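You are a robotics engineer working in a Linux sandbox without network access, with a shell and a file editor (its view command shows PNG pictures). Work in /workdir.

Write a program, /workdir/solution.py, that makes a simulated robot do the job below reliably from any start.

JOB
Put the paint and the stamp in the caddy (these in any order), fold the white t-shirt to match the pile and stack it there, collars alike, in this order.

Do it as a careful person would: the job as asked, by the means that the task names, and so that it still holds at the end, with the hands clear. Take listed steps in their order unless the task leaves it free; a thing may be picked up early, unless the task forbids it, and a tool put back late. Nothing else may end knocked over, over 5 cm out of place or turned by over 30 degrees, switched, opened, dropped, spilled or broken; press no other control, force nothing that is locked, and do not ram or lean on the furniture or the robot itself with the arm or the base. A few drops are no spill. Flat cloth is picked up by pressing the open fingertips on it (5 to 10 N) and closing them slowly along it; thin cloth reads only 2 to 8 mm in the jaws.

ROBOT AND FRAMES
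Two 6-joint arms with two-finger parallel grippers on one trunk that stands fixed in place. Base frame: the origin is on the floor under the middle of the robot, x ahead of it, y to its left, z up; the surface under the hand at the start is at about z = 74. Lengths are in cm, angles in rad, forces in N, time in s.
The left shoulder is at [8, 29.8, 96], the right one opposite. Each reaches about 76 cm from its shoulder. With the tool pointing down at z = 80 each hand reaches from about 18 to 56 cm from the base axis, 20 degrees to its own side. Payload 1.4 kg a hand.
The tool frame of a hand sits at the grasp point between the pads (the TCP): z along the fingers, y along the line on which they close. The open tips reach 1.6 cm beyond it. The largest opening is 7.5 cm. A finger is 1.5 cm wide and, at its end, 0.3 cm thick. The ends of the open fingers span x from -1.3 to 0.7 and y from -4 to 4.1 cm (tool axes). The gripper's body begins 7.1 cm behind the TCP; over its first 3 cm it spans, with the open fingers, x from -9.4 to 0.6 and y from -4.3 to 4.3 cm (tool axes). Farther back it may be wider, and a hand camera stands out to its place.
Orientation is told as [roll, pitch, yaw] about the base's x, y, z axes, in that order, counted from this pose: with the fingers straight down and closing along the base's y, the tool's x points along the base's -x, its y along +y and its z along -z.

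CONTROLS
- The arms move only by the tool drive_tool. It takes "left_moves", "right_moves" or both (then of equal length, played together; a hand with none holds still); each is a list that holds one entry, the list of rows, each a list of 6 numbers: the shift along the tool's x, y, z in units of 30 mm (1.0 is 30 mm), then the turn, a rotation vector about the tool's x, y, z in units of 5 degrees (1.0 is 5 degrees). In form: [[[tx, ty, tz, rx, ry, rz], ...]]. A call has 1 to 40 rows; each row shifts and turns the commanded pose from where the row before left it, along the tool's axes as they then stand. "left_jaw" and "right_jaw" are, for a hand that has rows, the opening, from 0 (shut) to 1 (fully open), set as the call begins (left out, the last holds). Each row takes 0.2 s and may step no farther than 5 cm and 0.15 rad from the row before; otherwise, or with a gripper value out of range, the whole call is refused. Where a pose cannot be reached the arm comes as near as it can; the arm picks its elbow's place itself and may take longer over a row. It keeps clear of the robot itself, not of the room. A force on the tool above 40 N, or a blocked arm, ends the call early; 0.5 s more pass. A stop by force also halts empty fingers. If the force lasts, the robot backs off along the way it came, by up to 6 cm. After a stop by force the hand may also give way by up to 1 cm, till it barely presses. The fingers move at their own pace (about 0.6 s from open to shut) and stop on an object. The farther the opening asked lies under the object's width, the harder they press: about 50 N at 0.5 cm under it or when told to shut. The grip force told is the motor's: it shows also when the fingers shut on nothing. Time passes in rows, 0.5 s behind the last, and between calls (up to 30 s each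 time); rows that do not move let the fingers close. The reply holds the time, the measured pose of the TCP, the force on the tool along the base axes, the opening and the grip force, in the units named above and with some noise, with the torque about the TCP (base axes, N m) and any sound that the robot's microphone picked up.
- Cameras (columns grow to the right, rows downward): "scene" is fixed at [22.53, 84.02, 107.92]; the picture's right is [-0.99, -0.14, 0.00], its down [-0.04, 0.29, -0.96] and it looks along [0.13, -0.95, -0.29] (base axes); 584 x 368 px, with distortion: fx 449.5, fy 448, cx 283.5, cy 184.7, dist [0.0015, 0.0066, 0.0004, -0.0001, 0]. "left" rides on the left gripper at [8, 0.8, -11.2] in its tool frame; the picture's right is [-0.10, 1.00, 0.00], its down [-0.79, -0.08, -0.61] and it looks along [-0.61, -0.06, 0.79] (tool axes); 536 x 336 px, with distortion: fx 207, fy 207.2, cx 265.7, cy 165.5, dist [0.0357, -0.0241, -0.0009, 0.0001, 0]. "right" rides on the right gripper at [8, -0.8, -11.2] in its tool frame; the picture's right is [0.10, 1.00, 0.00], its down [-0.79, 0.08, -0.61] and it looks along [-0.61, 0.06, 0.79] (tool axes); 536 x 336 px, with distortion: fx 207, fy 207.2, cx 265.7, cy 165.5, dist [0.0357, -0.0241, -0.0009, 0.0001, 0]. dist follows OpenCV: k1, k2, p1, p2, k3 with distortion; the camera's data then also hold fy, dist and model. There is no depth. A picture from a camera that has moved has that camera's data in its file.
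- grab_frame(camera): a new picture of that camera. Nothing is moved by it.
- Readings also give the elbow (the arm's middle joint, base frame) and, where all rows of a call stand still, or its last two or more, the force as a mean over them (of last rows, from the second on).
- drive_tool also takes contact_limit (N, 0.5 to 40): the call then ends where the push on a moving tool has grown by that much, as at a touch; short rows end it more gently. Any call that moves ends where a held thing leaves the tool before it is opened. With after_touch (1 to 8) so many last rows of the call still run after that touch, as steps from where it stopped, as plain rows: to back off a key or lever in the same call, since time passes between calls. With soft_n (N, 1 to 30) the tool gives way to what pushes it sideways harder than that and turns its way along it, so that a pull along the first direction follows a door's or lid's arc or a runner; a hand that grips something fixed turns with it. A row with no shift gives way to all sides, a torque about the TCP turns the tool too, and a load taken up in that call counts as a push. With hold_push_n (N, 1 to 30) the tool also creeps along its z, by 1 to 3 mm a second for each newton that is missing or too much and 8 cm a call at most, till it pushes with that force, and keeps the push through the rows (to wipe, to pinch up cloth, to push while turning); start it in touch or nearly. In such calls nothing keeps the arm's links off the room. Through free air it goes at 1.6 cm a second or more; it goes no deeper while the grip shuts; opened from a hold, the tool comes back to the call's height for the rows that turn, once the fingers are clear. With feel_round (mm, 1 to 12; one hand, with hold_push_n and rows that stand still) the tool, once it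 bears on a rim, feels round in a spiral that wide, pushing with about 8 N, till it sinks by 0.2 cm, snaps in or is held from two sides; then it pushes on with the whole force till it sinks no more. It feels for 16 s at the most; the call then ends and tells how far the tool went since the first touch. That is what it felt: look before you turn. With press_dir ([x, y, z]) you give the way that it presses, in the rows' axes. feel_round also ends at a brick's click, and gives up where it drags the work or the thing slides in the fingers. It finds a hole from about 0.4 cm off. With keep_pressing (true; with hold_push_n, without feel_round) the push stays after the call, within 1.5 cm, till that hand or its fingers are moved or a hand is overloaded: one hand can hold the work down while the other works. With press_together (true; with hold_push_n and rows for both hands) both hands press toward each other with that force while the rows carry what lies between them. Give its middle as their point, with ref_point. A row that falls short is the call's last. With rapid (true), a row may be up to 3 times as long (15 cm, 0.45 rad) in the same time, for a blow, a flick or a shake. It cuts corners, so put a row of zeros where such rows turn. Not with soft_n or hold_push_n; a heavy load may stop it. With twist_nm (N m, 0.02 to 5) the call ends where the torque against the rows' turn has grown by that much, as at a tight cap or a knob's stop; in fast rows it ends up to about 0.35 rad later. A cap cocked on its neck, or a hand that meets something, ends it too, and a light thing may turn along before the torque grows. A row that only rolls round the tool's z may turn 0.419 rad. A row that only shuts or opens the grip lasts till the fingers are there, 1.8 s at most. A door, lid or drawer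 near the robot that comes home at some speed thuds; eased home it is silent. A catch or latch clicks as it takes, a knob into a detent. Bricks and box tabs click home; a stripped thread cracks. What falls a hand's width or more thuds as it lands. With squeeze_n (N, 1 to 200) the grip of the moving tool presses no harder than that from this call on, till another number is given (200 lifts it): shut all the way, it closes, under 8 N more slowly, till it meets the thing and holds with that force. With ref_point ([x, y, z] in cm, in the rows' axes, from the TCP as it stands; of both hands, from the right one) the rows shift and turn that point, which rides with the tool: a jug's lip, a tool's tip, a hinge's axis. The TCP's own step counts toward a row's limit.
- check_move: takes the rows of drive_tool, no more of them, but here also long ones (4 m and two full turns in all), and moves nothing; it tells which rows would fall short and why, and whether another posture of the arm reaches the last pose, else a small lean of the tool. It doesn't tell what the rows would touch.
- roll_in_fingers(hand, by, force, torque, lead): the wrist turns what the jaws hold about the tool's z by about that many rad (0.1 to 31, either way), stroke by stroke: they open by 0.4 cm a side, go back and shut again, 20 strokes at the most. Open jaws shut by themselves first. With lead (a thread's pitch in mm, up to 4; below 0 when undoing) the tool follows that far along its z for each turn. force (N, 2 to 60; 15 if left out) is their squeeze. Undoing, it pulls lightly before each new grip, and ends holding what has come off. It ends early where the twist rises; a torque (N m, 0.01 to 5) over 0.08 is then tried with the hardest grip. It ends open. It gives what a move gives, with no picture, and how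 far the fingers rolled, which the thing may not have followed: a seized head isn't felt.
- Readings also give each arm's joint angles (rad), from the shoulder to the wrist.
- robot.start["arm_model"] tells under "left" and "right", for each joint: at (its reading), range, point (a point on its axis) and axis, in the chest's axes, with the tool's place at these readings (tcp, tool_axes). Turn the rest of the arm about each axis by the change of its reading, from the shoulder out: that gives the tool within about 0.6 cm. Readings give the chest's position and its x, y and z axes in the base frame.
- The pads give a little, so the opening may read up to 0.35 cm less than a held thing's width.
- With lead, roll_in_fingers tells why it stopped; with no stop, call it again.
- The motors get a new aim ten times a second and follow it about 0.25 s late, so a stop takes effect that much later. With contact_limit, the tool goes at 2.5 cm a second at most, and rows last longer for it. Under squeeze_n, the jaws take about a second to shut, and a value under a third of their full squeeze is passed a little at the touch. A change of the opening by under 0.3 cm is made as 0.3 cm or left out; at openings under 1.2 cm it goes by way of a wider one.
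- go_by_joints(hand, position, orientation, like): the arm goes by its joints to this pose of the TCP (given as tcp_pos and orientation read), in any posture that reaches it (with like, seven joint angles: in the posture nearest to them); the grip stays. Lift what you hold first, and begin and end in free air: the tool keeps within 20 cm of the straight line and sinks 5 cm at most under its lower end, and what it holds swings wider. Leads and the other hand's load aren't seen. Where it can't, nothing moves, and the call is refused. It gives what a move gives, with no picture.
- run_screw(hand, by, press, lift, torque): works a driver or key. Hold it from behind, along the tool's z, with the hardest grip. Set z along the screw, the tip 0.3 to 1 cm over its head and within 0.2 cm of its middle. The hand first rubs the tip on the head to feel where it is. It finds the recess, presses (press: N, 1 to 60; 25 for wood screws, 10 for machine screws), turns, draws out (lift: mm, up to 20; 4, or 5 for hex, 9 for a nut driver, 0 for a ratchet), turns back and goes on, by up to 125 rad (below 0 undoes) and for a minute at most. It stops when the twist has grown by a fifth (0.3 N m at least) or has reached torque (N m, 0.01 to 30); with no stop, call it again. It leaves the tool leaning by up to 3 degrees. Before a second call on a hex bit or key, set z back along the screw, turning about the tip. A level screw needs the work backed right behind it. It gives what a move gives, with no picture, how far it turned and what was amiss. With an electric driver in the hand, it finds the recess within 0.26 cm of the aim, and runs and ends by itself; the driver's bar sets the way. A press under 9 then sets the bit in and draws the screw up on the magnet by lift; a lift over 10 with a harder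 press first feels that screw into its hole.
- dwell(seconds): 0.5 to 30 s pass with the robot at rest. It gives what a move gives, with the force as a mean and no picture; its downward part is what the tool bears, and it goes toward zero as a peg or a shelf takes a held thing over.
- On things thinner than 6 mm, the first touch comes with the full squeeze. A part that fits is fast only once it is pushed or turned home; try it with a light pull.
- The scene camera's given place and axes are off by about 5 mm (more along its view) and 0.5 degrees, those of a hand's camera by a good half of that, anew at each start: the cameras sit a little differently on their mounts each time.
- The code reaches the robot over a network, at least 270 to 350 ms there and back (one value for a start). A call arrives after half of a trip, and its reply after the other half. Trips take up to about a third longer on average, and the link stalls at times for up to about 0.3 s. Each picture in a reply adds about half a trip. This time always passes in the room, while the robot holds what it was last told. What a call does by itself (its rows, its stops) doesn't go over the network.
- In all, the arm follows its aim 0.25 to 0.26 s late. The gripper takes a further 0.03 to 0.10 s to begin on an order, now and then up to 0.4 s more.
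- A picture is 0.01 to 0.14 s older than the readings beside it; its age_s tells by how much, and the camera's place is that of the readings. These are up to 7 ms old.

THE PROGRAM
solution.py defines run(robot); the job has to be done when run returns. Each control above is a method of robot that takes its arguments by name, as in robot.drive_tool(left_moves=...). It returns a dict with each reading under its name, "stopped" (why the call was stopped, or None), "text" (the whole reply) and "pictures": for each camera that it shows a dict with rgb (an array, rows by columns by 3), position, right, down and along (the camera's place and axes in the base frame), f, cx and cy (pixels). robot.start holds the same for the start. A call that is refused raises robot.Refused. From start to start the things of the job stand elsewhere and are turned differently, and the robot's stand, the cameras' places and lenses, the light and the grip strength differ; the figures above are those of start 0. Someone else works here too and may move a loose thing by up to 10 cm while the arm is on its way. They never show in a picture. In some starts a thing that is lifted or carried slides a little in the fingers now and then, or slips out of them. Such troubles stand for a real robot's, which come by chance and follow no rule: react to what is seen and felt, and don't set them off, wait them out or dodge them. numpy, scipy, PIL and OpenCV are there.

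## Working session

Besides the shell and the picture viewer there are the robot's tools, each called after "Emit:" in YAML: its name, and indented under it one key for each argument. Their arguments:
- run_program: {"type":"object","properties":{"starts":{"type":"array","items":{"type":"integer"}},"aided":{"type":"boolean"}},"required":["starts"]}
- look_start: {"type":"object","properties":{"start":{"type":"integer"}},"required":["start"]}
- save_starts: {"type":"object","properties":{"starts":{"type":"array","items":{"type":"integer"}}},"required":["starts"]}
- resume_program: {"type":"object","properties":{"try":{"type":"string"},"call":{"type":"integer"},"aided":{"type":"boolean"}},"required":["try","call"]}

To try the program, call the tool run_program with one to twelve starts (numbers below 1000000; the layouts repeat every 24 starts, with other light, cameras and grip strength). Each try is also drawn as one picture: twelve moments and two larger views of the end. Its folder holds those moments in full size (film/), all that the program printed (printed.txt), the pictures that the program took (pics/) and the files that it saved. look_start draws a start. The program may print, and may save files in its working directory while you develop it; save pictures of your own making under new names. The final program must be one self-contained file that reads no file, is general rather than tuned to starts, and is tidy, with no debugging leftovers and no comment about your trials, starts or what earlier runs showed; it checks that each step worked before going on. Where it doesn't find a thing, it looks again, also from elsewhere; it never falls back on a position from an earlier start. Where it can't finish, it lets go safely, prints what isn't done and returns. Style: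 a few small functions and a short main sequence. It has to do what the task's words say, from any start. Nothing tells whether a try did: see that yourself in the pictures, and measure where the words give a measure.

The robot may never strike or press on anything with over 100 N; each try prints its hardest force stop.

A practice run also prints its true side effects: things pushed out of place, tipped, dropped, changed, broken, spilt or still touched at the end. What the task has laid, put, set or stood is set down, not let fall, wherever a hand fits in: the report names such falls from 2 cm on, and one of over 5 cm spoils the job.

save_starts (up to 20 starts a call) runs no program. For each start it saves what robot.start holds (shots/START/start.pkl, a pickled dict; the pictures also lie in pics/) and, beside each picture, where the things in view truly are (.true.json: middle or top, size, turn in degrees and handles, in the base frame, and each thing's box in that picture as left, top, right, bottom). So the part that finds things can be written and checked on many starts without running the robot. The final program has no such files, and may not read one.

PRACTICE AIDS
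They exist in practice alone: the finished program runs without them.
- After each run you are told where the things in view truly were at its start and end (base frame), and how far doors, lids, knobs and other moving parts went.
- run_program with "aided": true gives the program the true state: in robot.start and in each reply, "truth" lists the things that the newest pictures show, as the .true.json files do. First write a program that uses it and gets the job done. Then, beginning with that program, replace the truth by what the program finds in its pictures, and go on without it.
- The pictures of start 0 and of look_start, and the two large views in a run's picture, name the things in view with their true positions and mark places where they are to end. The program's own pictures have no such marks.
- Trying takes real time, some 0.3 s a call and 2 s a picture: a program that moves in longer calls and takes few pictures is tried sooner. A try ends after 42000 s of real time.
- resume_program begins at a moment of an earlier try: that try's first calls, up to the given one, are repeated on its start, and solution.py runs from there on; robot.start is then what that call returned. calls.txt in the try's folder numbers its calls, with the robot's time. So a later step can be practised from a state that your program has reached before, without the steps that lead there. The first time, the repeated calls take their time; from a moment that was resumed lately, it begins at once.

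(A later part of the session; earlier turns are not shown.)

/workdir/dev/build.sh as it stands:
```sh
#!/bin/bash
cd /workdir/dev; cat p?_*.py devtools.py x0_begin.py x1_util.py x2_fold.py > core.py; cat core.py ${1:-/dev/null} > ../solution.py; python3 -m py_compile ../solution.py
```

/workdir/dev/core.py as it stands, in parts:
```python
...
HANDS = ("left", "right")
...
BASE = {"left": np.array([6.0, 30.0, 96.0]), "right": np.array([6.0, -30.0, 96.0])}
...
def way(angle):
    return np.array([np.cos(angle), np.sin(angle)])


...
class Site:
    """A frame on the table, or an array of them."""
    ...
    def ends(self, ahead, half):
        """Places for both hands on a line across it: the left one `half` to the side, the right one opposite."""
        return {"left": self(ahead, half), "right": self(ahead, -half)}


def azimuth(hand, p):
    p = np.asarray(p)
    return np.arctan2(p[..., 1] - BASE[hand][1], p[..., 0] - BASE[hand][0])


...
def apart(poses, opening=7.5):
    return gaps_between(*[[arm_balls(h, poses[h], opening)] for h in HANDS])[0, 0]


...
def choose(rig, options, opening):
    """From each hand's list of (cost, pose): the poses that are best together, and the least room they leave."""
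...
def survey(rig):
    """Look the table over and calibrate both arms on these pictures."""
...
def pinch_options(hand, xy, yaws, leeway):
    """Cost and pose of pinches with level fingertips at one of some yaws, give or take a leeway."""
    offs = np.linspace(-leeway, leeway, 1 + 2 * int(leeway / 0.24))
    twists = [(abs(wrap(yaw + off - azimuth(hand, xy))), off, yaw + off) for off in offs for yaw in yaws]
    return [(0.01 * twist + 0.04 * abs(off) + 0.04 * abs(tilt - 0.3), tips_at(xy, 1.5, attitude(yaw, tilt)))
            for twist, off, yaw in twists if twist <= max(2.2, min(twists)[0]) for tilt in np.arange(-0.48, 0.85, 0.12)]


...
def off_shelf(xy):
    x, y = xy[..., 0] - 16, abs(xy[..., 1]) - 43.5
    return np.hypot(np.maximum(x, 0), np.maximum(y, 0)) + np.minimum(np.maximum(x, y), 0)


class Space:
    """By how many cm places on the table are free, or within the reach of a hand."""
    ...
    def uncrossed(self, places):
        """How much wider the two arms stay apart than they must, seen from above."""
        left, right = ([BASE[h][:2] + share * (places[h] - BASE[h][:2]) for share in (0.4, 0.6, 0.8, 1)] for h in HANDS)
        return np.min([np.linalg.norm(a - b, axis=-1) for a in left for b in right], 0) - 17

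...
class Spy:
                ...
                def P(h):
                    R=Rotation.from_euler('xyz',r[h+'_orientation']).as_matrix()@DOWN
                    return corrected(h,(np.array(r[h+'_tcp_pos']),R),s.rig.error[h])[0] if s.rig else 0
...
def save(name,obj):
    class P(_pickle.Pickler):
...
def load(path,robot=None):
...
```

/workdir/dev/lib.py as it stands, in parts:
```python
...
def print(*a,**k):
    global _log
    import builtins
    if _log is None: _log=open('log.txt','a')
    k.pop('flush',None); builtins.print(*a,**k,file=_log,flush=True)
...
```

```bash
cd /workdir/dev; cat e10.py; echo -----; cat e11.py; echo -----; cat e12.py; echo ----; cat dry.py; cat lay.py
```

```text
def slabs(rig,xy):
    v=look_at(rig,xy,(0.0,)); T=sorted([t for t in rig.robot.truth if 'yellow' in t['name']],key=lambda t:t['centre'][2])
    log('SLABS',[(t['centre'],t['yaw'],t['tilt']) for t in T]); save(f'p{rig.robot.n}',(rig,v,T))
    t=T[0]; return Site(t['centre'][:2],np.radians(t['yaw']+90))
def run(robot):
    robot=Spy(robot); rig=Rig(robot); robot.rig=rig; V=variant()%6
    views,left=survey(rig); rig.table=Table(views); pile=find(views,PILE,rig.table); save('survey',(rig,views))
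    P=slabs(rig,pile.xy); h='right'
    if V==0:   # press on top and drag right
        R=attitude(P.angle); xy=P(-2,-3)
        rig.travel({h:tips_at(xy,8,R)},jaws={h:7.5})
        T=lambda u,f:pressed(h,rig.as_read(h,tips_at(xy+u*P.aside,4.2,R)),f)
        rig.drive({h:[T(0,0),T(0,3),T(0,6)]+[T(-u,6) for u in np.linspace(0,12,10)]},pressing=True)
        rig.move({h:[tips_at(xy-12*P.aside,10,R)]})
    else:
        # pushes on the right face toward the left, flat side ahead
        off,slant,tilt={1:(0,0,0.2),2:(6.5,0,0.2),3:(-6.5,0,0.0),4:(0,0.45,0.2),5:(0,0,-0.1)}[V]
        R=attitude(P.angle-np.pi/2,-tilt); xy=P(off-9.5*np.tan(slant),-9.5); d=way(P.angle+np.pi/2-slant)
        log('room',rig.room(h,tips_at(xy-3*d,1,R),7.5))
        rig.travel({h:tips_at(xy-4*P.aside,8,R)},jaws={h:7.5})
        rig.move({h:[tips_at(xy-4*P.aside,0.8,R)]}); rig.settle({h:tips_at(xy-4*P.aside,0.8,R)})
        rig.move({h:[tips_at(xy-1*P.aside+u*d,0.8,R) for u in(0,10)]},step=1.5)
        snap(rig,'right',f's{rig.robot.n}')
        rig.move({h:[tips_at(xy+6*d,z,R) for z in(1,9)]})
    P=slabs(rig,P.origin)
    # a push away from the robot with the slanting side ahead
    R=attitude(P.angle,[0.75,0.5,0.3][V%3]); xy=P(-11.5,0); d=P.ahead
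    log('room',rig.room(h,tips_at(xy-5*d,1,R),7.5))
    if rig.room(h,tips_at(xy-5*d,1,R),7.5)>0:
        rig.travel({h:tips_at(xy-5*d,9,R)},jaws={h:7.5})
        rig.move({h:[tips_at(xy-5*d,0.8,R)]}); rig.settle({h:tips_at(xy-5*d,0.8,R)})
        rig.move({h:[tips_at(xy+7*d,0.8,R)]},step=1.5)
        snap(rig,'right',f's{rig.robot.n}')
        rig.move({h:[tips_at(xy+3*d,z,R) for z in(1,9)]})
        P=slabs(rig,P.origin)
-----
def take_pair(rig,spots,width=3.0,force=6.0,leeway=0.5,dry=False):
    plan,room=plan_pinch(rig,spots,leeway)
    log('take_pair',room,apart({h:tips_at(xy,0,R) for h,(xy,R) in plan.items()}),{h:(xy,R[:,2],round(yaw_of(R),2)) for h,(xy,R) in plan.items()})
    if not dry: pinch(rig,plan,width,force)
    return plan
def yaw_of(R): return heading(R[:,1])-np.pi/2
def tuck(rig,ends,out,drop,width=3.0,pull=0.6,slant=0.0,over=0.5):
    along=unit(ends[1]-ends[0]); yaw=heading(perp(out))
    plan=take_pair(rig,[(e,yaw) for e in ends],width)
    mid=(ends[0]+ends[1])/2
    P=lambda *pts:{h:[(*(xy+pull*unit(xy-mid)+u*out),z) for u,z in pts] for h,(xy,R) in plan.items()}
    yaws={h:yaw_of(R) for h,(xy,R) in plan.items()}
    sweep(rig,P((-0.5*drop,0.7*drop+2),(-drop-1,drop+2)),yaws,lean=0.1,step=3,pressing=True)
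    snap(rig,'scene',f's{rig.robot.n}'); log('HUNG',rig.robot.shirt()['own_corners'])
    sweep(rig,P((-0.6*drop-2,0.5*drop+1),(-4,2.5),(over,0.8)),yaws,lean=0.1,slant=-slant*out,step=2.5,pressing=True)
    snap(rig,'scene',f's{rig.robot.n}')
    rig.grip({h:2.2 for h in HANDS},rows=1)
    rig.move({h:[(rig.pose(h)[0]+np.r_[0.5*out,2],rig.pose(h)[1]),raised(h,(rig.pose(h)[0]+np.r_[0.5*out,0],rig.pose(h)[1]),TABLE+8)] for h in HANDS})
def frame(sh,t):
    C=named(t); hem=(C['h']+C['H'])/2; site=Site(hem,heading(C['n']-hem))
    for _ in range(2):
        L=site.local(sh.cells); lo=np.percentile(L[abs(L[:,1])<13,0],0.7); m=[]
        for a in(5,20):
            b=L[abs(L[:,0]-lo-a)<1.5,1]; m.append(site(lo+a,(b.max()+b.min())/2))
        site=Site(m[0],heading(m[1]-m[0]))
    return site

def zigzag(rig,sh,site,sg,goal,mode):
    L=site.local(sh.cells)*[1,sg]; band=L[abs(L[:,1]-8.5)<0.7,0]; out=sg*site.aside
    if mode=='edge':
        ends=[site(band.min()+1.0,sg*8.3),site(band.max()-1.2,sg*8.5)]
        plan=take_pair(rig,[(e,site.angle+np.pi/2) for e in ends],5.5,leeway=0.3)
    else:
        ends=[site(band.min()+1.6,sg*8.3),site(band.max()-1.6,sg*8.5)]
        plan=take_pair(rig,[(e,site.angle) for e in ends],4.5,8,leeway=0.3)
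    mid=(ends[0]+ends[1])/2
    P=lambda *pts:{h:[(*(xy+0.3*unit(xy-mid)+u*out),z) for u,z in pts] for h,(xy,R) in plan.items()}
    yaws={h:yaw_of(R) for h,(xy,R) in plan.items()}
    sweep(rig,P((-6,16),(-8,35)),yaws,lean=0.1,step=3,pressing=True)
    snap(rig,'scene',f's{rig.robot.n}'); log('HUNG',rig.robot.shirt()['own_corners'])
    sweep(rig,P((-3,35),(-17.5,18.5)),yaws,lean=0.1,step=2.5,pressing=True)
    snap(rig,'scene',f's{rig.robot.n}'); log('HUNG',rig.robot.shirt()['own_corners'])
    sweep(rig,P((-12,13),(-7,7)),yaws,lean=0.1,step=2.5,pressing=True)
    snap(rig,'scene',f's{rig.robot.n}'); log('HUNG',rig.robot.shirt()['own_corners'])
    sweep(rig,P((-3.5,3.3),(0.5,1.5)),yaws,lean=0.1,step=2.5,pressing=True)
    snap(rig,'scene',f's{rig.robot.n}')
    let_go(rig,HANDS,2.6)
    sh=see_shirt(rig,mid-9*out,1.5); t=draw(rig,sh,f'f{rig.robot.n}')
def run(robot):
    rig,views,t=resumed(robot,'013_start232/o201')
    sh=Sight(rig,views,t['centre']); site=frame(sh,t); log('frame',site.origin,site.angle)
    L=site.local(sh.cells); lo=np.percentile(L[abs(L[:,1])<13,0],0.7); a=(L[:,0].max()+lo)/2-0.5; band=L[abs(L[:,0]-a+1)<0.7,1]; log(lo,L[:,0].max(),a)
    ends=[site(a,band.min()+1.3),site(a,band.max()-1.3)]; out=-site.ahead
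    plan=take_pair(rig,[(e,heading(perp(out))) for e in ends],3.6,leeway=0.25); mid=(ends[0]+ends[1])/2
    P=lambda *pts:{h:[(*(xy+0.6*unit(xy-mid)+u*out),z) for u,z in pts] for h,(xy,R) in plan.items()}
    yaws={h:yaw_of(R) for h,(xy,R) in plan.items()}
    sweep(rig,P((-6,14),(-17,25)),yaws,lean=0.1,step=3,pressing=True)
    snap(rig,'scene',f's{rig.robot.n}'); log('HUNG',rig.robot.shirt()['own_corners'])
    sweep(rig,P((-13,19),(2,3),(7,1)),yaws,lean=0.1,step=2.5,pressing=True)
    let_go(rig,HANDS,2.4)
    sh=see_shirt(rig,mid-4*out,1.0); t=draw(rig,sh,f'f{rig.robot.n}')
    L=site.local(sh.cells); band=L[L[:,0]<L[:,0].min()+3,1]; site=Site(site(0,(band.min()+band.max())/2),site.angle)
    zigzag(rig,sh,site,1,None,'edge')
-----
def run(robot):
    rig,views,t=resumed(robot,'026_start232/f16'); Q=queue(); sg=1
    log('mounts',[(v.hand,v.mount[0]) for v in views])
    sh=Sight(rig,views,t['centre'],1.0); site=Site((45,-2.6),np.pi)
    L=site.local(sh.cells); band=L[L[:,0]<L[:,0].min()+3.5,1]; site=Site(site(0,(band.min()+band.max())/2),site.angle)
    p=Q['p']; L=site.local(sh.cells)*[1,sg]; band=L[abs(L[:,1]-p)<0.7,0]; out=sg*site.aside; log(site.origin,band.min(),band.max())
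    ends=[site(band.min()+Q['inset'][0],sg*p),site(band.max()-Q['inset'][1],sg*p)]
    plan=take_pair(rig,[(e,site.angle+np.pi/2*(not Q.get('ridge'))) for e in ends],Q['w'],leeway=0.3)
    mid=(ends[0]+ends[1])/2
    P=lambda *pts:{h:[(*(xy+Q.get('pull',0.3)*unit(xy-mid)+u*out),z) for u,z in pts] for h,(xy,R) in plan.items()}
    yaws={h:yaw_of(R) for h,(xy,R) in plan.items()}
    sweep(rig,P((-6,16),(0,33)),yaws,lean=0.1,step=4,pressing=True)
    snap(rig,'scene',f's{rig.robot.n}'); log('HUNG',rig.robot.shirt()['own_corners'])
    sweep(rig,P(Q['path'][0]),yaws,lean=0.1,step=3,pressing=True)
    snap(rig,'scene',f's{rig.robot.n}'); log('HUNG',rig.robot.shirt()['own_corners'])
    sweep(rig,P(*Q['path'][1:]),yaws,lean=0.1,step=2.5,pressing=True)
    snap(rig,'scene',f's{rig.robot.n}'); log('HUNG',rig.robot.shirt()['own_corners'])
    rig.aim={h:rig.read(h) for h in HANDS} if Q.get('relax') else rig.aim
    rig.grip({h:Q.get('open',2.6) for h in HANDS},rows=1)
    rig.move({h:[raised(h,(rig.pose(h)[0]+np.r_[Q.get('wipe',0)*unit(xy-mid),0],rig.pose(h)[1]),TABLE+z) for z in(4,11)] for h,(xy,R) in plan.items()})
    snap(rig,'scene',f's{rig.robot.n}'); rig.travel({h:parked(h) for h in HANDS})
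    vs=look_at(rig,mid-9*out,(0.0,)); cv2.imwrite(f's{rig.robot.n}.png',vs[0].lens['rgb'][:,:,::-1])
    sh=Sight(rig,vs,mid-9*out,1.5); t=draw(rig,sh,f'f{rig.robot.n}')
    r=cv2.minAreaRect(sh.cells.astype('f4')); print('RECT',np.round(r[0],1),np.round(r[1],1),round(r[2]),'fill',round(sh.area/np.prod(r[1]),2),'top',t['top_z'],t['own_corners'],t['neck'])
----
"""dry run of solution.py on a fake robot that follows its commands; usage: dry.py pkl"""
import sys,os,numpy as np
os.makedirs('/tmp/dry_start0',exist_ok=True); os.chdir('/tmp/dry_start0'); open('log.txt','w')
sys.path.insert(0,'/workdir'); import solution as S
from scipy.spatial.transform import Rotation
rig,views,t=S.load('/workdir/runs/'+sys.argv[1]+'.pkl')
class Fake:
    Refused=RuntimeError
    def __init__(s): s.start=dict(rig.now); s.now=dict(rig.now)
    def grab_frame(s,camera): return {'pictures':{camera:views[-1].lens}}
    def dwell(s,seconds): return s.now|{"text":""}
    def drive_tool(s,**k):
        n=dict(s.now); n['text']=''; n['stopped']=None
        for h in S.HANDS:
            if h+'_moves' in k:
                p=np.array(n[h+'_tcp_pos'],float); R=Rotation.from_euler('xyz',n[h+'_orientation']).as_matrix()@S.DOWN
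                for r in k[h+'_moves'][0]:
                    r=np.array(r); assert np.linalg.norm(r[:3])*3<=5 and np.linalg.norm(r[3:])*np.radians(5)<=.15,r
                    p=p+R@r[:3]*3; R=R@Rotation.from_rotvec(r[3:]*5,degrees=True).as_matrix()
                    if S.joints(h,p,R)[1]<-0.01: n['text']='OUT OF RANGE'
                p[2]=max(p[2],75.6)
                n[h+'_tcp_pos']=list(p); n[h+'_orientation']=list(Rotation.from_matrix(R@S.DOWN).as_euler('xyz'))
            if h+'_jaw' in k: n[h+'_opening']=max(0.3,7.5*k[h+'_jaw'])
        s.now=n; return n
try: S.run(Fake())
finally: print(open('log.txt').read())
import json,glob,numpy as np,cv2,pickle
S=3.0
def px(p): return (int((70-p[1])*S),int((90-p[0])*S))
tiles=[];ALL={}
for s in range(24):
    T={}
    for f in glob.glob(f'/workdir/shots/{s}/pics/*.true.json'):
        for t in json.load(open(f))['things']:
            if 'centre' in t: T[t['name']+(str(int(t['centre'][2]>76)) if 'yellow' in t['name'] else '')]=t
    ALL[s]=T
    im=np.full((int(100*S),int(155*S),3),255,'u1')
    for b in((6,30),(6,-30)):
        cv2.circle(im,px(b),int(52*S),(200,200,200),1);cv2.circle(im,px(b),int(65*S),(150,150,150),1)
    cv2.rectangle(im,px((16,43.5)),px((-10,-43.5)),(60,60,60),-1)
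    for n,t in T.items():
        if 'white' in n:
            cv2.polylines(im,[np.array([px(c) for c in t['corners']])],True,(0,0,0),1); cv2.line(im,px(t['centre']),px(t['neck']),(0,0,0),1); continue
        a=np.radians(t['yaw']);R=np.array([[np.cos(a),-np.sin(a)],[np.sin(a),np.cos(a)]])
        c=np.array(t['centre'][:2]);h=np.array(t['size'][:2])/2
        col={'p':(0,0,255),'s':(0,100,160),'c':(160,130,0),'f':(0,200,220)}[n[0]]
        cv2.fillPoly(im,[np.array([px(c+R@(h*k)) for k in([1,1],[1,-1],[-1,-1],[-1,1])])],col)
        if n[0]=='f': cv2.circle(im,px(c+R@[0,9]),4,(0,0,0),1)
    for x in range(20,90,10):
        for y in range(-70,70,10): cv2.circle(im,px((x,y)),0,(0,0,0),-1)
    cv2.putText(im,str(s),(5,20),0,.7,(0,0,255),2); cv2.rectangle(im,(0,0),(im.shape[1]-1,im.shape[0]-1),(0,0,0))
    tiles.append(im)
pickle.dump(ALL,open('layouts.pkl','wb'))
cv2.imwrite('v.png',np.vstack([np.hstack(tiles[i:i+4]) for i in range(0,24,4)]))
```

```bash
cd /workdir/dev; python3 lay.py; python3 - <<'E'
import pickle
A=pickle.load(open('layouts.pkl','rb'))
for s in A:
    print(s,[(n[:8],t['centre'][:2],t.get('yaw')) for n,t in A[s].items() if n[0] in 'cw' or n.endswith('1')])
E
```

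```text
0 [('white t-', [32.8, -11.3], None), ('caddy', [38.0, 33.5], -90.0), ('folded y', [44.7, -33.7], -68.0)]
1 [('white t-', [50.5, -17.7], None), ('caddy', [46.5, 12.5], -142.0)]
2 [('white t-', [48.2, -16.4], None), ('caddy', [43.0, 23.5], -90.0)]
3 [('white t-', [31.0, -41.6], None), ('folded y', [5.5, -54.9], -158.0), ('caddy', [61.2, -6.7], -135.0)]
4 [('white t-', [46.7, -10.8], None), ('caddy', [56.0, 10.3], -37.0), ('folded y', [53.0, -40.6], -56.0)]
5 [('white t-', [28.9, -30.5], None), ('caddy', [50.7, -20.2], -131.0), ('folded y', [6.5, -51.1], -128.0)]
6 [('white t-', [45.6, -20.8], None), ('caddy', [31.2, 16.9], 125.0)]
7 [('white t-', [34.8, -37.2], None), ('folded y', [18.8, -47.7], -149.0), ('caddy', [65.9, -27.4], -28.0)]
8 [('white t-', [30.0, -13.8], None), ('caddy', [50.6, 13.9], 15.0)]
9 [('white t-', [42.2, -17.9], None), ('caddy', [54.1, 13.0], 154.0)]
10 [('white t-', [43.8, -21.8], None), ('folded y', [34.2, -44.9], -83.0), ('caddy', [54.2, 16.9], -146.0)]
11 [('white t-', [40.3, -19.6], None), ('caddy', [38.0, 18.5], -90.0)]
12 [('white t-', [44.1, -4.0], None), ('folded y', [38.3, -27.7], -110.0), ('caddy', [43.0, 38.5], -90.0)]
13 [('white t-', [30.4, -13.1], None), ('caddy', [47.7, 16.4], -70.0)]
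14 [('white t-', [35.5, -8.0], None), ('caddy', [47.5, 24.8], 100.0)]
15 [('white t-', [44.1, -11.9], None), ('caddy', [48.8, 20.9], -167.0)]
16 [('white t-', [39.5, -12.1], None), ('caddy', [38.0, 33.5], -90.0)]
17 [('white t-', [41.1, -14.0], None), ('caddy', [23.8, 14.6], -68.0), ('folded y', [46.3, -43.4], -60.0)]
18 [('white t-', [37.0, -1.7], None), ('caddy', [41.9, 23.6], -175.0), ('folded y', [46.9, -21.7], -106.0)]
19 [('white t-', [50.4, 3.7], None), ('folded y', [47.0, -21.1], -73.0), ('caddy', [43.9, 32.5], 24.0)]
20 [('white t-', [43.7, -2.8], None), ('caddy', [32.6, 29.1], 80.0), ('folded y', [28.5, -36.3], -85.0)]
21 [('white t-', [29.5, -40.7], None), ('caddy', [59.3, -25.6], -36.0), ('folded y', [9.7, -64.1], -127.0)]
22 [('white t-', [32.2, -40.0], None), ('caddy', [42.4, -6.9], 48.0), ('folded y', [15.1, -57.6], -129.0)]
23 [('white t-', [43.8, -21.5], None), ('caddy', [54.0, 14.2], 153.0), ('folded y', [44.5, -45.3], -92.0)]
```

View /workdir/dev/v.png

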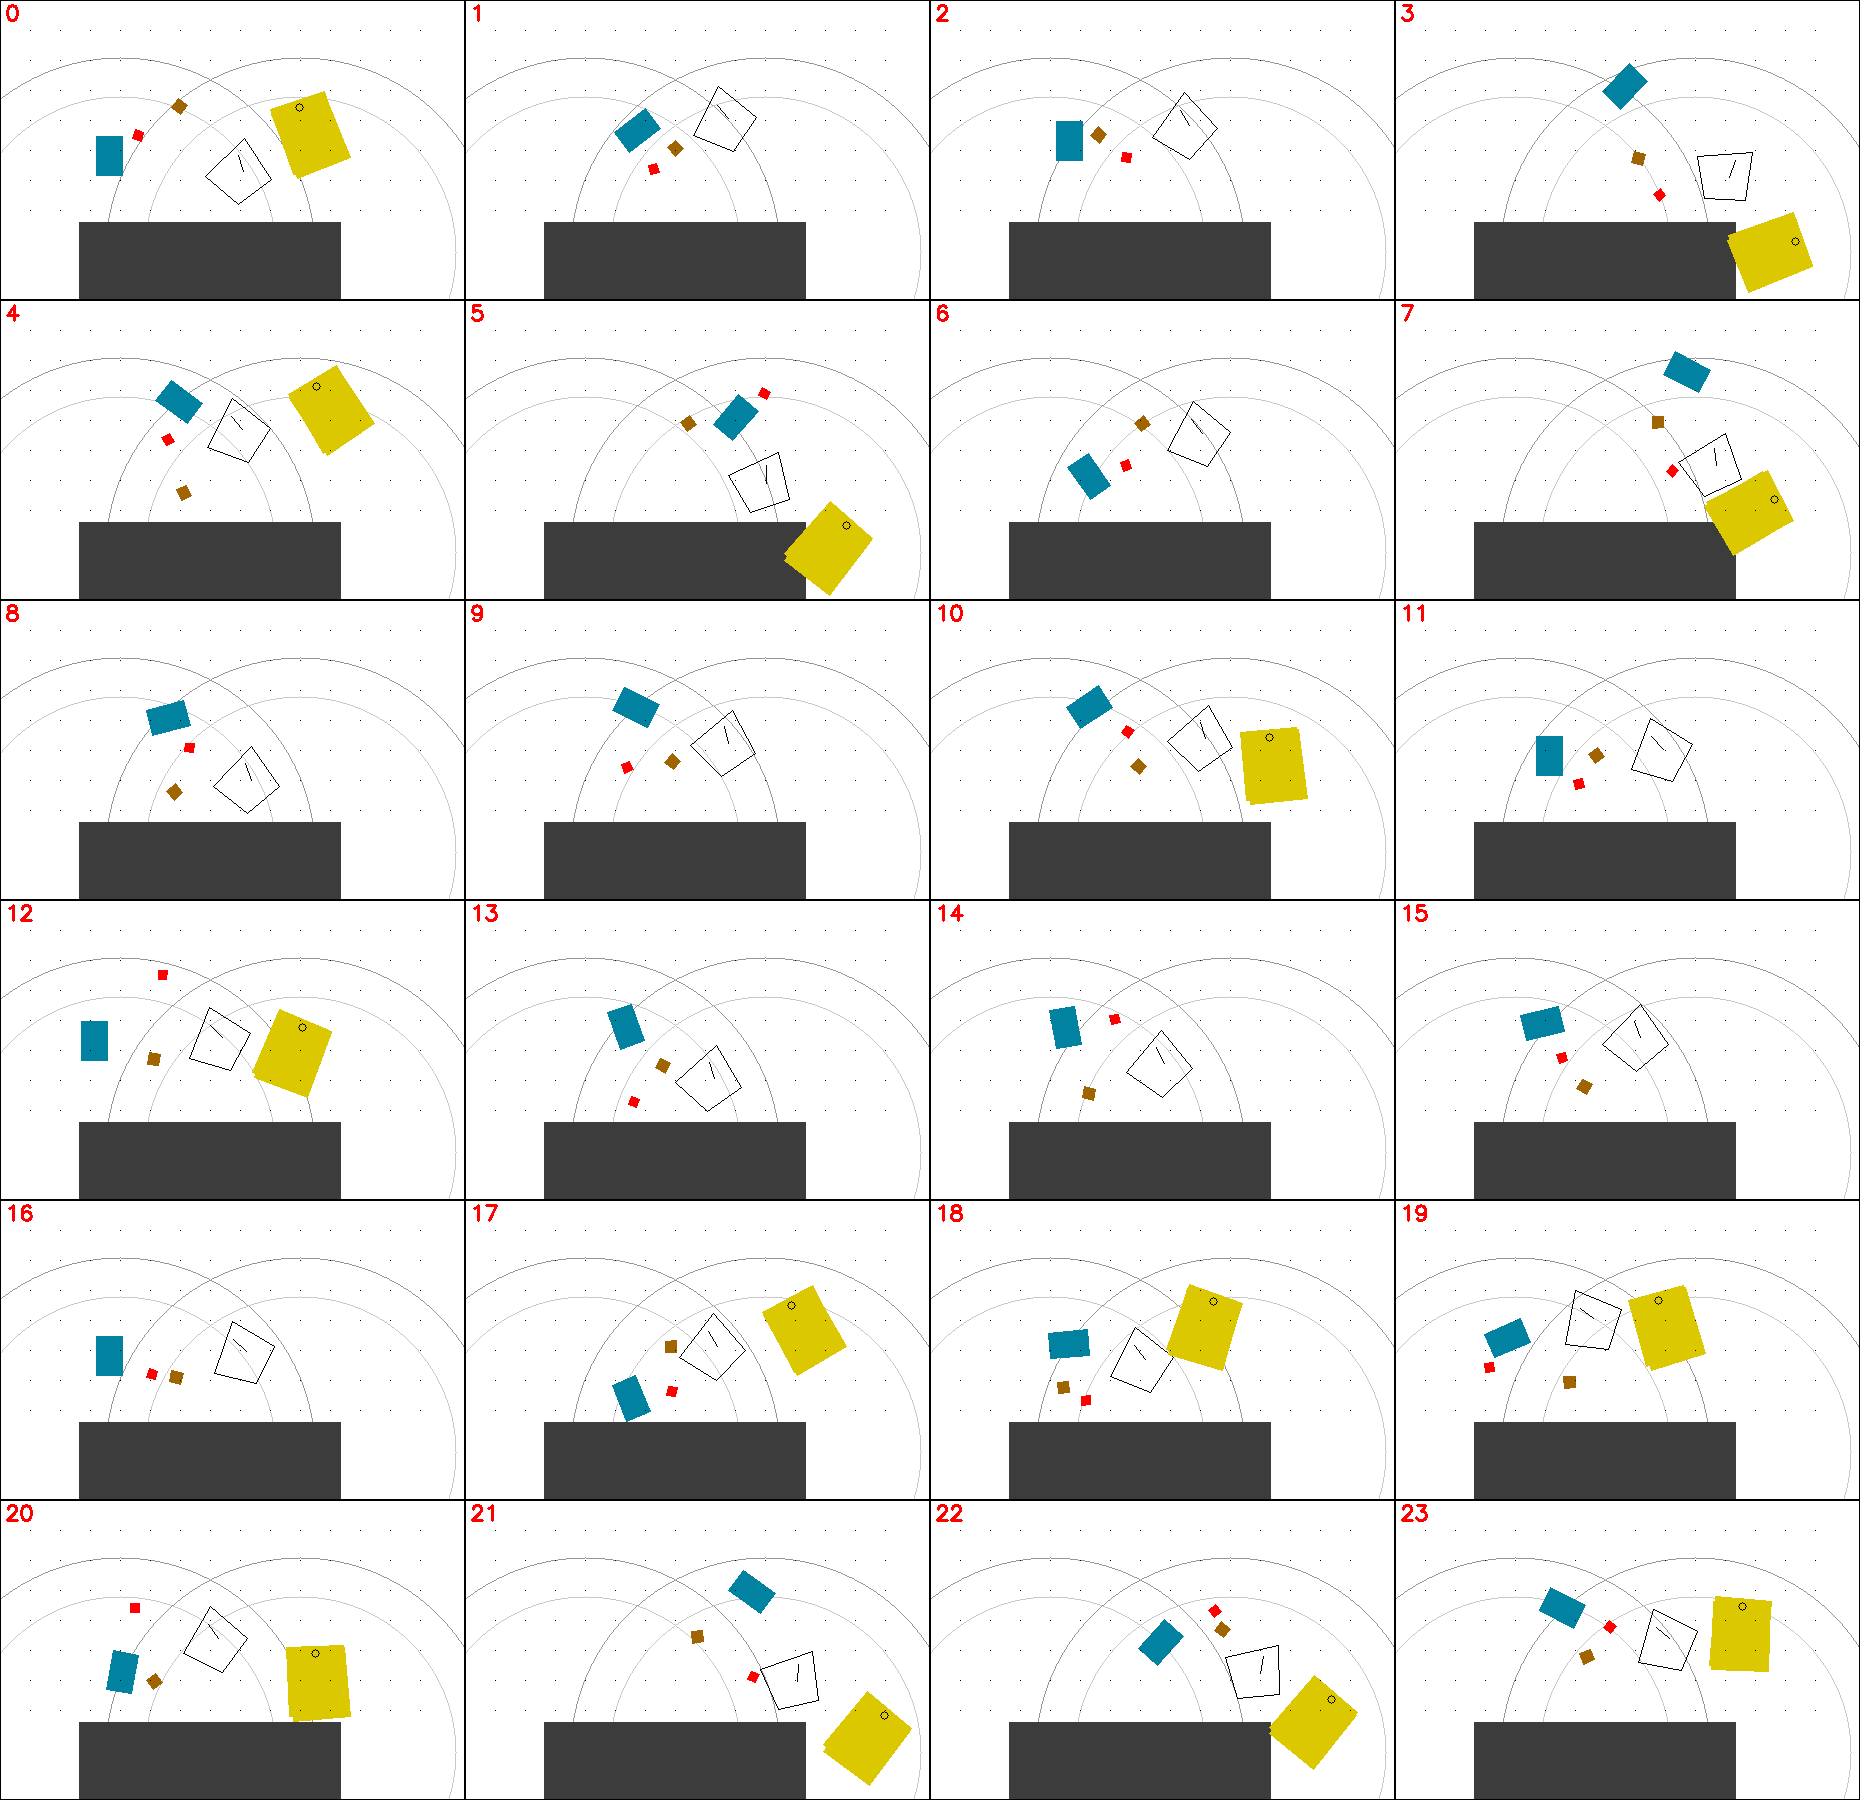

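```bash
cd /workdir/runs; for d in 013_*; do echo "== $d"; grep -E "^(LENGTH|HELD|gap|MISSED|spread|trail )" $d/log.txt | cut -c1-70 | tr '\n' ';' | cut -c1-900; echo; done
```

```text
== 013_start112
trail right [36. 12.] 5.061454830783556 6.9999999999999964;LENGTH 36.804390126770315 tip [46.56 -5.8 ] hand [ 48.42 -21.19  21.31;trail left [ 36. -16.] 1.0471975511965976 6.870185856374171;LENGTH 40.657638690751526 tip [48.81 -4.  ] hand [54.01 14.66 21.28];trail right [36. 12.] 5.061454830783556 6.9999999999999964;LENGTH 48.54970144272592 tip [42.63  5.28] hand [ 48.5  -21.17  21.45];HELD ['s', 'h'];spread [64.  0.] 0.0 1 3.708293346092411;gap 40 39.73337527415917;gap 43.5 42.74303848332359;gap 47.0 45.274416918067054;gap 50.5 47.43422620436879;spread [28. -2.] 3.141592653589793 -1 4.6770809408971274;gap 41 40.43377689762092;gap 44.5 43.46995478279721;gap 48.0 45.48619889946333;gap 51.5 46.62078893025934;spread [28. -2.] 3.141592653589793 -1 1.8333374355297138;gap 25 24.505803773184187;gap 28.5 26.720626499291328;gap 32.0 27.938549346534995;

== 013_start136
trail left [ 36. -16.] 1.0471975511965976 6.870185856374171;LENGTH 44.617419284624916 tip [41.57 -4.86] hand [53.81 14.71 21.53];trail right [38. 12.] 5.061454830783556 6.9999999999999964;LENGTH 41.6527381325065 tip [47.82 -1.12] hand [ 50.38 -21.35  21.26];trail left [ 36. -16.] 1.0471975511965976 6.870185856374171;LENGTH 44.592493896996665 tip [43.07 -6.06] hand [54.2  14.53 21.18];HELD ['H', 's'];spread [64.  0.] 0.0 1 3.708293346092411;gap 40 38.31156631399558;gap 43.5 40.86066432687142;spread [28. -2.] 3.141592653589793 -1 4.6770809408971274;gap 36 35.54550410443899;gap 39.5 39.097663134471375;gap 43.0 42.37707437631322;gap 46.5 45.504184220165314;gap 50.0 47.09550897184613;spread [28. -2.] 3.141592653589793 -1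 1.8333374355297138;gap 25 24.714021389014043;gap 28.5 26.707518157462435;gap 32.0 28.102063096626757;

== 013_start16
trail right [36. 12.] 5.061454830783556 6.9999999999999964;LENGTH 40.627689626937226 tip [37.86 -5.12] hand [ 48.52 -21.18  21.35;trail left [ 36. -16.] 1.0471975511965976 6.870185856374171;LENGTH 46.197610950523526 tip [45.5  -8.86] hand [54.01 14.61 21.23];trail right [36. 12.] 5.061454830783556 6.9999999999999964;LENGTH 36.6817863072804 tip [49.94 -5.9 ] hand [ 48.31 -21.22  21.27];HELD ['H', 's'];spread [64.  0.] 0.0 1 3.708293346092411;gap 40 34.10450319286092;spread [28. -4.] 3.141592653589793 -1 4.276669409945459;gap 36 32.47653697028411;spread [68. -4.] 0.0 1 -0.9942305131770866;gap 22.74665871106183 22.72259026372167;gap 26.24665871106183 26.014477792726154;gap 29.74665871106183 29.390561430633745;gap 33.246658711061826 31.64695109613695;gap 36.746658711061826 33.48627025960272;spread [68. -4.] 0.0 1 -0.9942305131770866;gap 23.307441615525416 23.33345798588449;gap 26.80744161552

== 013_start160
trail right [38. 12.] 5.061454830783556 6.9999999999999964;LENGTH 40.006852444760696 tip [41.07 -5.19] hand [ 50.57 -21.2   21.39;trail left [ 36. -16.] 1.0471975511965976 6.870185856374171;LENGTH 44.82737219530977 tip [45.66 -7.25] hand [54.01 14.62 21.42];trail right [38. 12.] 5.061454830783556 6.9999999999999964;LENGTH 40.181273980628475 tip [48.72 -2.76] hand [ 50.65 -21.51  21.33;HELD ['h', 's'];spread [64.  0.] 0.0 1 3.708293346092411;gap 40 38.65032109951645;gap 43.5 41.587489671650715;MISSED the cloth has slipped out;MISSED the right hand fell short;

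== 013_start184
trail left [ 36. -16.] 1.0471975511965976 6.870185856374171;LENGTH 48.500059567843216 tip [35.24 -4.98] hand [54.1  14.57 21.34];HELD ['S', 'H'];spread [64.  0.] 0.0 1 3.708293346092411;gap 40 39.29047466806287;gap 43.5 42.33702534115109;gap 47.0 44.686762092957686;gap 50.5 46.89386947116488;spread [28. -2.] 3.141592653589793 -1 4.6770809408971274;gap 41 40.51605051206475;gap 44.5 43.86967926641551;gap 48.0 46.98615610187137;gap 51.5 49.137566099942006;gap 55.0 50.75379619753604;spread [68. -4.] 0.0 1 -0.9942305131770866;gap 20.746799499368027 20.419759785697718;gap 24.246799499368027 23.524473448771392;gap 27.746799499368027 25.998673101509876;gap 31.246799499368027 27.67722135188462;MISSED the right hand fell short;

== 013_start208
trail right [36. 12.] 5.061454830783556 6.9999999999999964;LENGTH 44.668516717890626 tip [37.26 -1.  ] hand [ 48.38 -21.46  21.37;trail left [ 36. -16.] 1.0471975511965976 6.870185856374171;LENGTH 47.910049448986605 tip [ 48.6 -11.4] hand [54.21 14.56 21.35];HELD ['S', 'H'];spread [64.  0.] 0.0 1 3.708293346092411;gap 40 39.72114230817746;gap 43.5 43.020271146345024;gap 47.0 45.79141047036647;gap 50.5 48.2284297035134;gap 54.0 50.60430567008582;spread [28. -2.] 3.141592653589793 -1 4.6770809408971274;gap 37.6272605049302 37.222233825832674;gap 41.1272605049302 39.64771226172007;gap 44.6272605049302 42.345662085302784;gap 48.1272605049302 44.47478173743452;spread [68. -4.] 0.0 1 -0.9942305131770866;gap 25 24.99048293609666;gap 28.5 28.155948909177376;gap 32.0 30.759481733677955;gap 35.5 32.68873336346252;

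== 013_start232
trail left [ 36. -16.] 1.0471975511965976 6.870185856374171;LENGTH 46.9612739247911 tip [43.7  -8.51] hand [54.22 14.82 21.36];trail right [38. 12.] 5.061454830783556 6.9999999999999964;LENGTH 51.31617298809913 tip [43.73  7.52] hand [ 50.57 -21.42  21.58];HELD ['S', 'H'];spread [64.  0.] 0.0 1 3.708293346092411;gap 40 39.53961871803705;gap 43.5 42.49962946307481;gap 47.0 44.75309270607449;gap 50.5 46.537817312986725;spread [28. -2.] 3.141592653589793 -1 4.6770809408971274;gap 38.962594091674106 38.077162819778444;gap 42.462594091674106 40.85477434486086;gap 45.962594091674106 42.67392729008797;spread [68. -2.] 0.0 1 -0.4224339807182389;gap 25 25.07266723931222;gap 28.5 28.263873111222967;gap 32.0 30.569159389580108;gap 35.5 32.22785618601641;

== 013_start256
trail right [36. 12.] 5.061454830783556 6.9999999999999964;LENGTH 35.93690370218871 tip [ 38.92 -10.55] hand [ 48.41 -21.29  21.6;MISSED the left hand fell short;trail right [36. 12.] 5.061454830783556 6.9999999999999964;LENGTH 30.836711104444397 tip [ 43.38 -13.25] hand [ 48.52 -21.17  21.;trail left [ 36. -16.] 1.0471975511965976 6.870185856374171;LENGTH 36.91252730680745 tip [52.15 -0.9 ] hand [54.08 14.79 21.1 ];trail right [36. 12.] 5.061454830783556 6.9999999999999964;LENGTH 45.64157593835003 tip [47.13  2.92] hand [ 48.26 -21.37  21.33];HELD ['s', 'h'];spread [64.  0.] 0.0 1 3.708293346092411;gap 40 39.0504902992152;gap 43.5 41.75446063457746;gap 47.0 44.4130769853497;gap 50.5 46.45495019755814;spread [28. -2.] 3.141592653589793 -1 4.6770809408971274;gap 36 35.423498358748866;gap 39.5 38.90019169915514;gap 43.0 42.33300977267508;gap 46.5 45.78019824611949;gap 50.0 47.8494888512126

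== 013_start280
trail left [ 36. -16.] 1.0471975511965976 6.870185856374171;LENGTH 44.943730098170064 tip [43.95 -6.71] hand [53.76 14.87 21.24];trail right [38. 12.] 5.061454830783556 6.9999999999999964;LENGTH 47.36453158364154 tip [47.36  4.24] hand [ 50.37 -21.55  21.4 ];HELD ['H', 'S'];spread [64.  0.] 0.0 1 3.708293346092411;gap 40 38.540860693268286;gap 43.5 41.3198463448914;gap 47.0 43.25359694462899;spread [28. -2.] 3.141592653589793 -1 4.6770809408971274;gap 40.12400695018451 39.19673431146809;gap 43.62400695018451 43.002820153459254;gap 47.12400695018451 46.17953754424319;gap 50.62400695018451 47.66723802543567;spread [28. -2.] 3.141592653589793 -1 1.8333374355297138;gap 25 24.366001394351322;gap 28.5 25.62354086301057;

== 013_start40
trail left [ 36. -16.] 1.0471975511965976 6.870185856374171;LENGTH 50.45608850158145 tip [ 44.27 -12.9 ] hand [54.09 14.45 21.4 ];HELD ['S', 'H'];spread [64.  0.] 0.0 1 3.708293346092411;gap 40 38.86333104969719;gap 43.5 41.86480517439444;gap 47.0 44.117477030144215;spread [28. -2.] 3.141592653589793 -1 4.6770809408971274;gap 41 40.51124816535366;gap 44.5 43.56237342429664;gap 48.0 45.8428521440888;gap 51.5 47.172012781702776;spread [68. -4.] 0.0 1 -0.9942305131770866;gap 25 24.965727594407575;gap 28.5 28.236263217486783;gap 32.0 31.247132064831963;gap 35.5 33.32915875489045;gap 39.0 35.01006455895654;

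== 013_start64
trail right [36. 12.] 5.061454830783556 6.9999999999999964;LENGTH 41.010902636476914 tip [39.47 -3.59] hand [ 48.31 -21.16  21.34;trail left [ 36. -16.] 1.0471975511965976 6.870185856374171;LENGTH 43.390575499836466 tip [46.02 -5.77] hand [54.24 14.56 21.45];trail right [36. 12.] 5.061454830783556 6.9999999999999964;LENGTH 39.26452036304994 tip [45.43 -3.69] hand [ 48.57 -21.32  21.36];HELD ['S', 'H'];spread [64.  0.] 0.0 1 3.708293346092411;gap 40 37.81228443091043;gap 43.5 40.46046059378704;spread [28. -2.] 3.141592653589793 -1 4.6770809408971274;gap 40.658806696322785 39.80454420935508;gap 44.158806696322785 41.951912585010845;gap 47.658806696322785 43.14586772271723;spread [68. -4.] 0.0 1 -0.9942305131770866;gap 25 24.977970640333847;gap 28.5 27.907524012498108;gap 32.0 30.026471081204942;gap 35.5 31.788272574919148;

== 013_start88
trail left [ 36. -16.] 1.0471975511965976 6.870185856374171;LENGTH 47.450860303420924 tip [41.29 -8.03] hand [54.13 14.8  21.26];HELD ['S', 'H'];spread [64.  0.] 0.0 1 3.708293346092411;gap 40 39.76688126734324;gap 43.5 42.75075276041405;gap 47.0 45.6028777457936;gap 50.5 47.551072831054306;spread [28. -2.] 3.141592653589793 -1 4.6770809408971274;gap 36 33.73853175356619;gap 39.5 35.32321962976725;MISSED the left hand fell short;trail left [ 36. -16.] 1.0471975511965976 6.870185856374171;LENGTH 50.225770809985136 tip [ 46.3  -13.71] hand [54.03 14.22 21.24];HELD ['S', 'H'];spread [64.  0.] 0.0 1 3.708293346092411;gap 40 39.61876060576579;gap 43.5 42.97262323131238;gap 47.0 46.487282308840676;gap 50.5 49.60586492795428;gap 54.0 52.61496472360243;gap 57.5 55.03718513176774;spread [28. -2.] 3.141592653589793 -1 4.6770809408971274;gap 41 40.33185225034333;gap 44.5 43.34909524175154;gap 48.0 
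```

```bash
cd /workdir/dev; cat > x0_begin.py <<'E'

def variant(): return int(_os.getcwd().split('start')[-1])//24
E
./build.sh; cat > t15.py <<'E'
from core import *
import time
rig,views=load('/workdir/runs/009_start0/survey.pkl'); rig.obstacles={}; rig.error={h:np.zeros(19) for h in HANDS}
rng=np.random.default_rng(0); D=[]
t0=time.time()
while len(D)<500:
    m=rng.uniform([28,-35],[60,35]); a=rng.uniform(-2.2,2.2); half=rng.choice([10,14])
    s=Site(m,a); P=s.ends(0,half)
    r={h:np.linalg.norm(P[h]-BASE[h][:2]) for h in HANDS}
    if max(r.values())>64 or min(r.values())<20 or min(off_shelf(p) for p in P.values())<7: continue
    yaw=a if half==10 else a+np.pi/2
    opts={h:pinch_options(h,P[h],(yaw,yaw+np.pi),0.3) for h in HANDS}
    poses,room=choose(rig,opts,4.0)
    solo=[choose(rig,{h:opts[h]},4.0)[1] for h in HANDS]
    D.append([*P['left'],*P['right'],yaw,half,room,apart(poses,4.0),*solo])
print(time.time()-t0)
np.save('gaps.npy',D)
E
python3 t15.py; cat > t16.py <<'E'
from core import *
D=np.load('gaps.npy'); P={'left':D[:,:2],'right':D[:,2:4]}
def stick(h,xy,x):
    out=xy-BASE[h][:2]; r=np.linalg.norm(out,axis=-1,keepdims=True); lean=np.clip((r-x[0])/x[1],x[2],0.8)
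    wrist=r-22*np.sin(lean)
    return [np.concatenate([BASE[h][:2]+out/r*a,b+0*r],-1) for a,b in [(r-9*np.sin(lean),9),(wrist,22*np.cos(lean)),(0.75*wrist,x[3]),(0.45*wrist,44)]]
def model(x):
    L,R=stick('left',P['left'],x),stick('right',P['right'],x)
    return np.min([np.linalg.norm(a-b,axis=-1) for a in L for b in R],0)-x[4]
y=np.minimum(D[:,6]*35+1,D[:,7]); ok=D[:,8:10].min(1)>0.05
y=D[:,7]
f=least_squares(lambda x:(np.minimum(model(x),8)-np.minimum(y,8))[ok],[35,30,0.2,32,13],loss='soft_l1'); print(f.x,f.fun.std(),np.percentile(f.fun,[2,10,90,98]))
sp=Space.__new__(Space); u=sp.uncrossed(P)
import matplotlib; matplotlib.use('Agg'); import matplotlib.pyplot as plt
fig,ax=plt.subplots(1,3,figsize=(15,5))
ax[0].scatter(model(f.x)[ok],y[ok],c=D[ok,5],s=8); ax[1].scatter(u[ok],y[ok],c=D[ok,5],s=8)
for k,h in enumerate(HANDS):
    r=np.linalg.norm(P[h]-BASE[h][:2],axis=1); rel=abs(np.cos(D[:,4]-azimuth(h,P[h]))); ax[2].scatter(rel,r,c=np.clip(D[:,8+k],-0.1,0.1),s=10,cmap='RdYlGn',vmin=-.1,vmax=.1)
for a in ax: a.grid()
plt.tight_layout(); plt.savefig('v.png',dpi=80)
E
python3 t16.py
```

```text
79.38485288619995
[ 15.22 164.48   0.14  36.08  14.57] 1.3928351255874956 [-2.82 -0.9   2.47  3.57]Traceback (most recent call last):
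  File "/workdir/dev/t16.py", line 14, in <module>
    import matplotlib; matplotlib.use('Agg'); import matplotlib.pyplot as plt
    ^^^^^^^^^^^^^^^^^
ModuleNotFoundError: No module named 'matplotlib'
```

```bash
cd /workdir/dev; sed -i '/^import matplotlib/,$d' t16.py; cat >> t16.py <<'E'
def table(x,y,edges):
    for a,b in zip(edges,edges[1:]):
        k=(x>=a)&(x<b)
        if k.sum(): print(f'  {a:5.1f}..{b:5.1f} n={k.sum():3d}',np.percentile(y[k],[0,10,50,90]).round(1))
for half in(10,14):
  k=ok&(D[:,5]==half); print('half',half)
  print('stick'); table(model(f.x)[k],y[k],np.arange(-14,20,2.))
  print('flat'); table(u[k],y[k],np.arange(-18,14,2.))
r=np.r_[[np.linalg.norm(P[h]-BASE[h][:2],axis=1) for h in HANDS]].ravel(); rel=np.r_[[abs(np.cos(D[:,4]-azimuth(h,P[h]))) for h in HANDS]].ravel(); room=D[:,8:10].T.ravel()
for a in np.arange(0,1,0.2):
    k=(rel>=a)&(rel<a+.2)&(r>40); print(a,'max ok',r[k&(room>0.03)].max(),'min bad',r[k&(room<0.03)].min(initial=99))
k=(r<45)&(room<0.03); print(np.column_stack([np.vstack([P['left'],P['right']])[k],rel[k],room[k]]))
E
python3 t16.py
```

```text
[ 15.22 164.48   0.14  36.08  14.57] 1.3928351255874956 [-2.82 -0.9   2.47  3.57]
half 10
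stick
    0.0..  2.0 n= 11 [0.5 2.7 4.4 5. ]
    2.0..  4.0 n= 15 [4.4 4.7 5.1 6.1]
    4.0..  6.0 n= 62 [4.6 4.8 5.6 6.9]
    6.0..  8.0 n=143 [4.9 5.5 6.7 7.3]
flat
  -16.0..-14.0 n=  8 [0.5 3.2 4.9 5.2]
  -14.0..-12.0 n=  8 [2.7 3.9 5.3 6.5]
  -12.0..-10.0 n= 10 [4.6 4.8 5.4 7.2]
  -10.0.. -8.0 n= 16 [3.5 4.4 5.  6.5]
   -8.0.. -6.0 n= 14 [4.8 4.8 5.3 6.9]
   -6.0.. -4.0 n= 10 [4.6 4.6 5.6 6.5]
   -4.0.. -2.0 n= 22 [4.7 4.8 6.2 7.1]
   -2.0..  0.0 n= 17 [4.9 5.3 5.4 6.9]
    0.0..  2.0 n= 26 [5.  5.4 5.9 7.2]
    2.0..  4.0 n=100 [5.5 5.9 6.8 7.3]
half 14
stick
    2.0..  4.0 n=  6 [0.3 0.6 1.7 1.9]
    4.0..  6.0 n= 11 [0.9 2.4 3.6 4.5]
    6.0..  8.0 n=  9 [0.9 2.1 3.2 4.6]
    8.0.. 10.0 n=  6 [4.2 4.4 4.8 5. ]
   10.0.. 12.0 n= 16 [4.1 4.5 5.4 6.7]
   12.0.. 14.0 n= 35 [2.7 4.7 6.4 8. ]
   14.0.. 16.0 n=138 [ 4.2  6.5 10.  15. ]
flat
  -16.0..-14.0 n=  2 [0.8 1.  1.7 2.5]
  -14.0..-12.0 n=  4 [1.7 1.9 2.5 3.6]
  -12.0..-10.0 n= 10 [0.3 1.5 3.  4.5]
  -10.0.. -8.0 n=  5 [0.9 1.5 3.8 4.6]
   -8.0.. -6.0 n=  3 [2.9 3.2 4.5 4.7]
   -6.0.. -4.0 n=  6 [0.9 2.  3.9 4.9]
   -4.0.. -2.0 n=  9 [4.2 4.5 5.7 7.6]
   -2.0..  0.0 n=  9 [4.1 4.5 5.8 7.1]
    0.0..  2.0 n= 16 [4.4 4.6 6.7 9.4]
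    2.0..  4.0 n= 12 [4.6 5.6 7.3 9.9]
    4.0..  6.0 n= 10 [ 4.8  5.4  7.5 10. ]
    6.0..  8.0 n= 26 [2.7 4.4 7.2 9.2]
    8.0.. 10.0 n= 21 [ 5.4  5.4  7.5 11.4]
   10.0.. 12.0 n= 88 [ 4.2  7.5 13.7 16.2]
0.0 max ok 58.98721237932501 min bad 57.36085192245396
0.2 max ok 62.69354853410827 min bad 55.50329478151478
0.4 max ok 63.95711439976743 min bad 53.742589283922236
0.6000000000000001 max ok 63.89031989243404 min bad 51.47332049103472
0.8 max ok 63.975252104206454 min bad 49.517358496942606
[]
```

```bash
cd /workdir/dev; cat > t17.py <<'E'
from core import *
rig,views=load('/workdir/runs/009_start0/survey.pkl'); rig.obstacles={}; rig.error={h:np.zeros(19) for h in HANDS}
for rel in (0,30,60,75,90):
    out=[]
    for r in range(20,68,3):
        xy=BASE['right'][:2]+r*way(0.2); yaw=0.2+np.radians(rel)
        p,room=choose(rig,{'right':pinch_options('right',xy,(yaw,yaw+np.pi),0.3)},4.0); out.append(f'{r}:{room:.2f}')
    print(rel,' '.join(out))
E
python3 t17.py
```

```text
0 20:0.15 23:0.17 26:0.11 29:0.41 32:0.53 35:0.53 38:0.53 41:0.53 44:0.53 47:0.53 50:0.45 53:0.20 56:0.21 59:0.22 62:0.22 65:0.20
30 20:0.26 23:0.21 26:0.37 29:0.50 32:0.53 35:0.53 38:0.53 41:0.53 44:0.53 47:0.53 50:0.43 53:0.18 56:0.15 59:0.12 62:0.29 65:0.19
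60 20:0.16 23:0.28 26:0.41 29:0.53 32:0.53 35:0.53 38:0.53 41:0.53 44:0.53 47:0.53 50:0.36 53:0.11 56:0.10 59:0.20 62:0.12 65:0.03
75 20:0.19 23:0.31 26:0.43 29:0.53 32:0.53 35:0.53 38:0.53 41:0.53 44:0.53 47:0.53 50:0.32 53:0.12 56:0.13 59:0.10 62:-0.04 65:-0.28
90 20:0.11 23:0.33 26:0.46 29:0.48 32:0.48 35:0.48 38:0.48 41:0.48 44:0.48 47:0.48 50:0.27 53:0.14 56:0.05 59:-0.19 62:-0.43 65:-0.67
```

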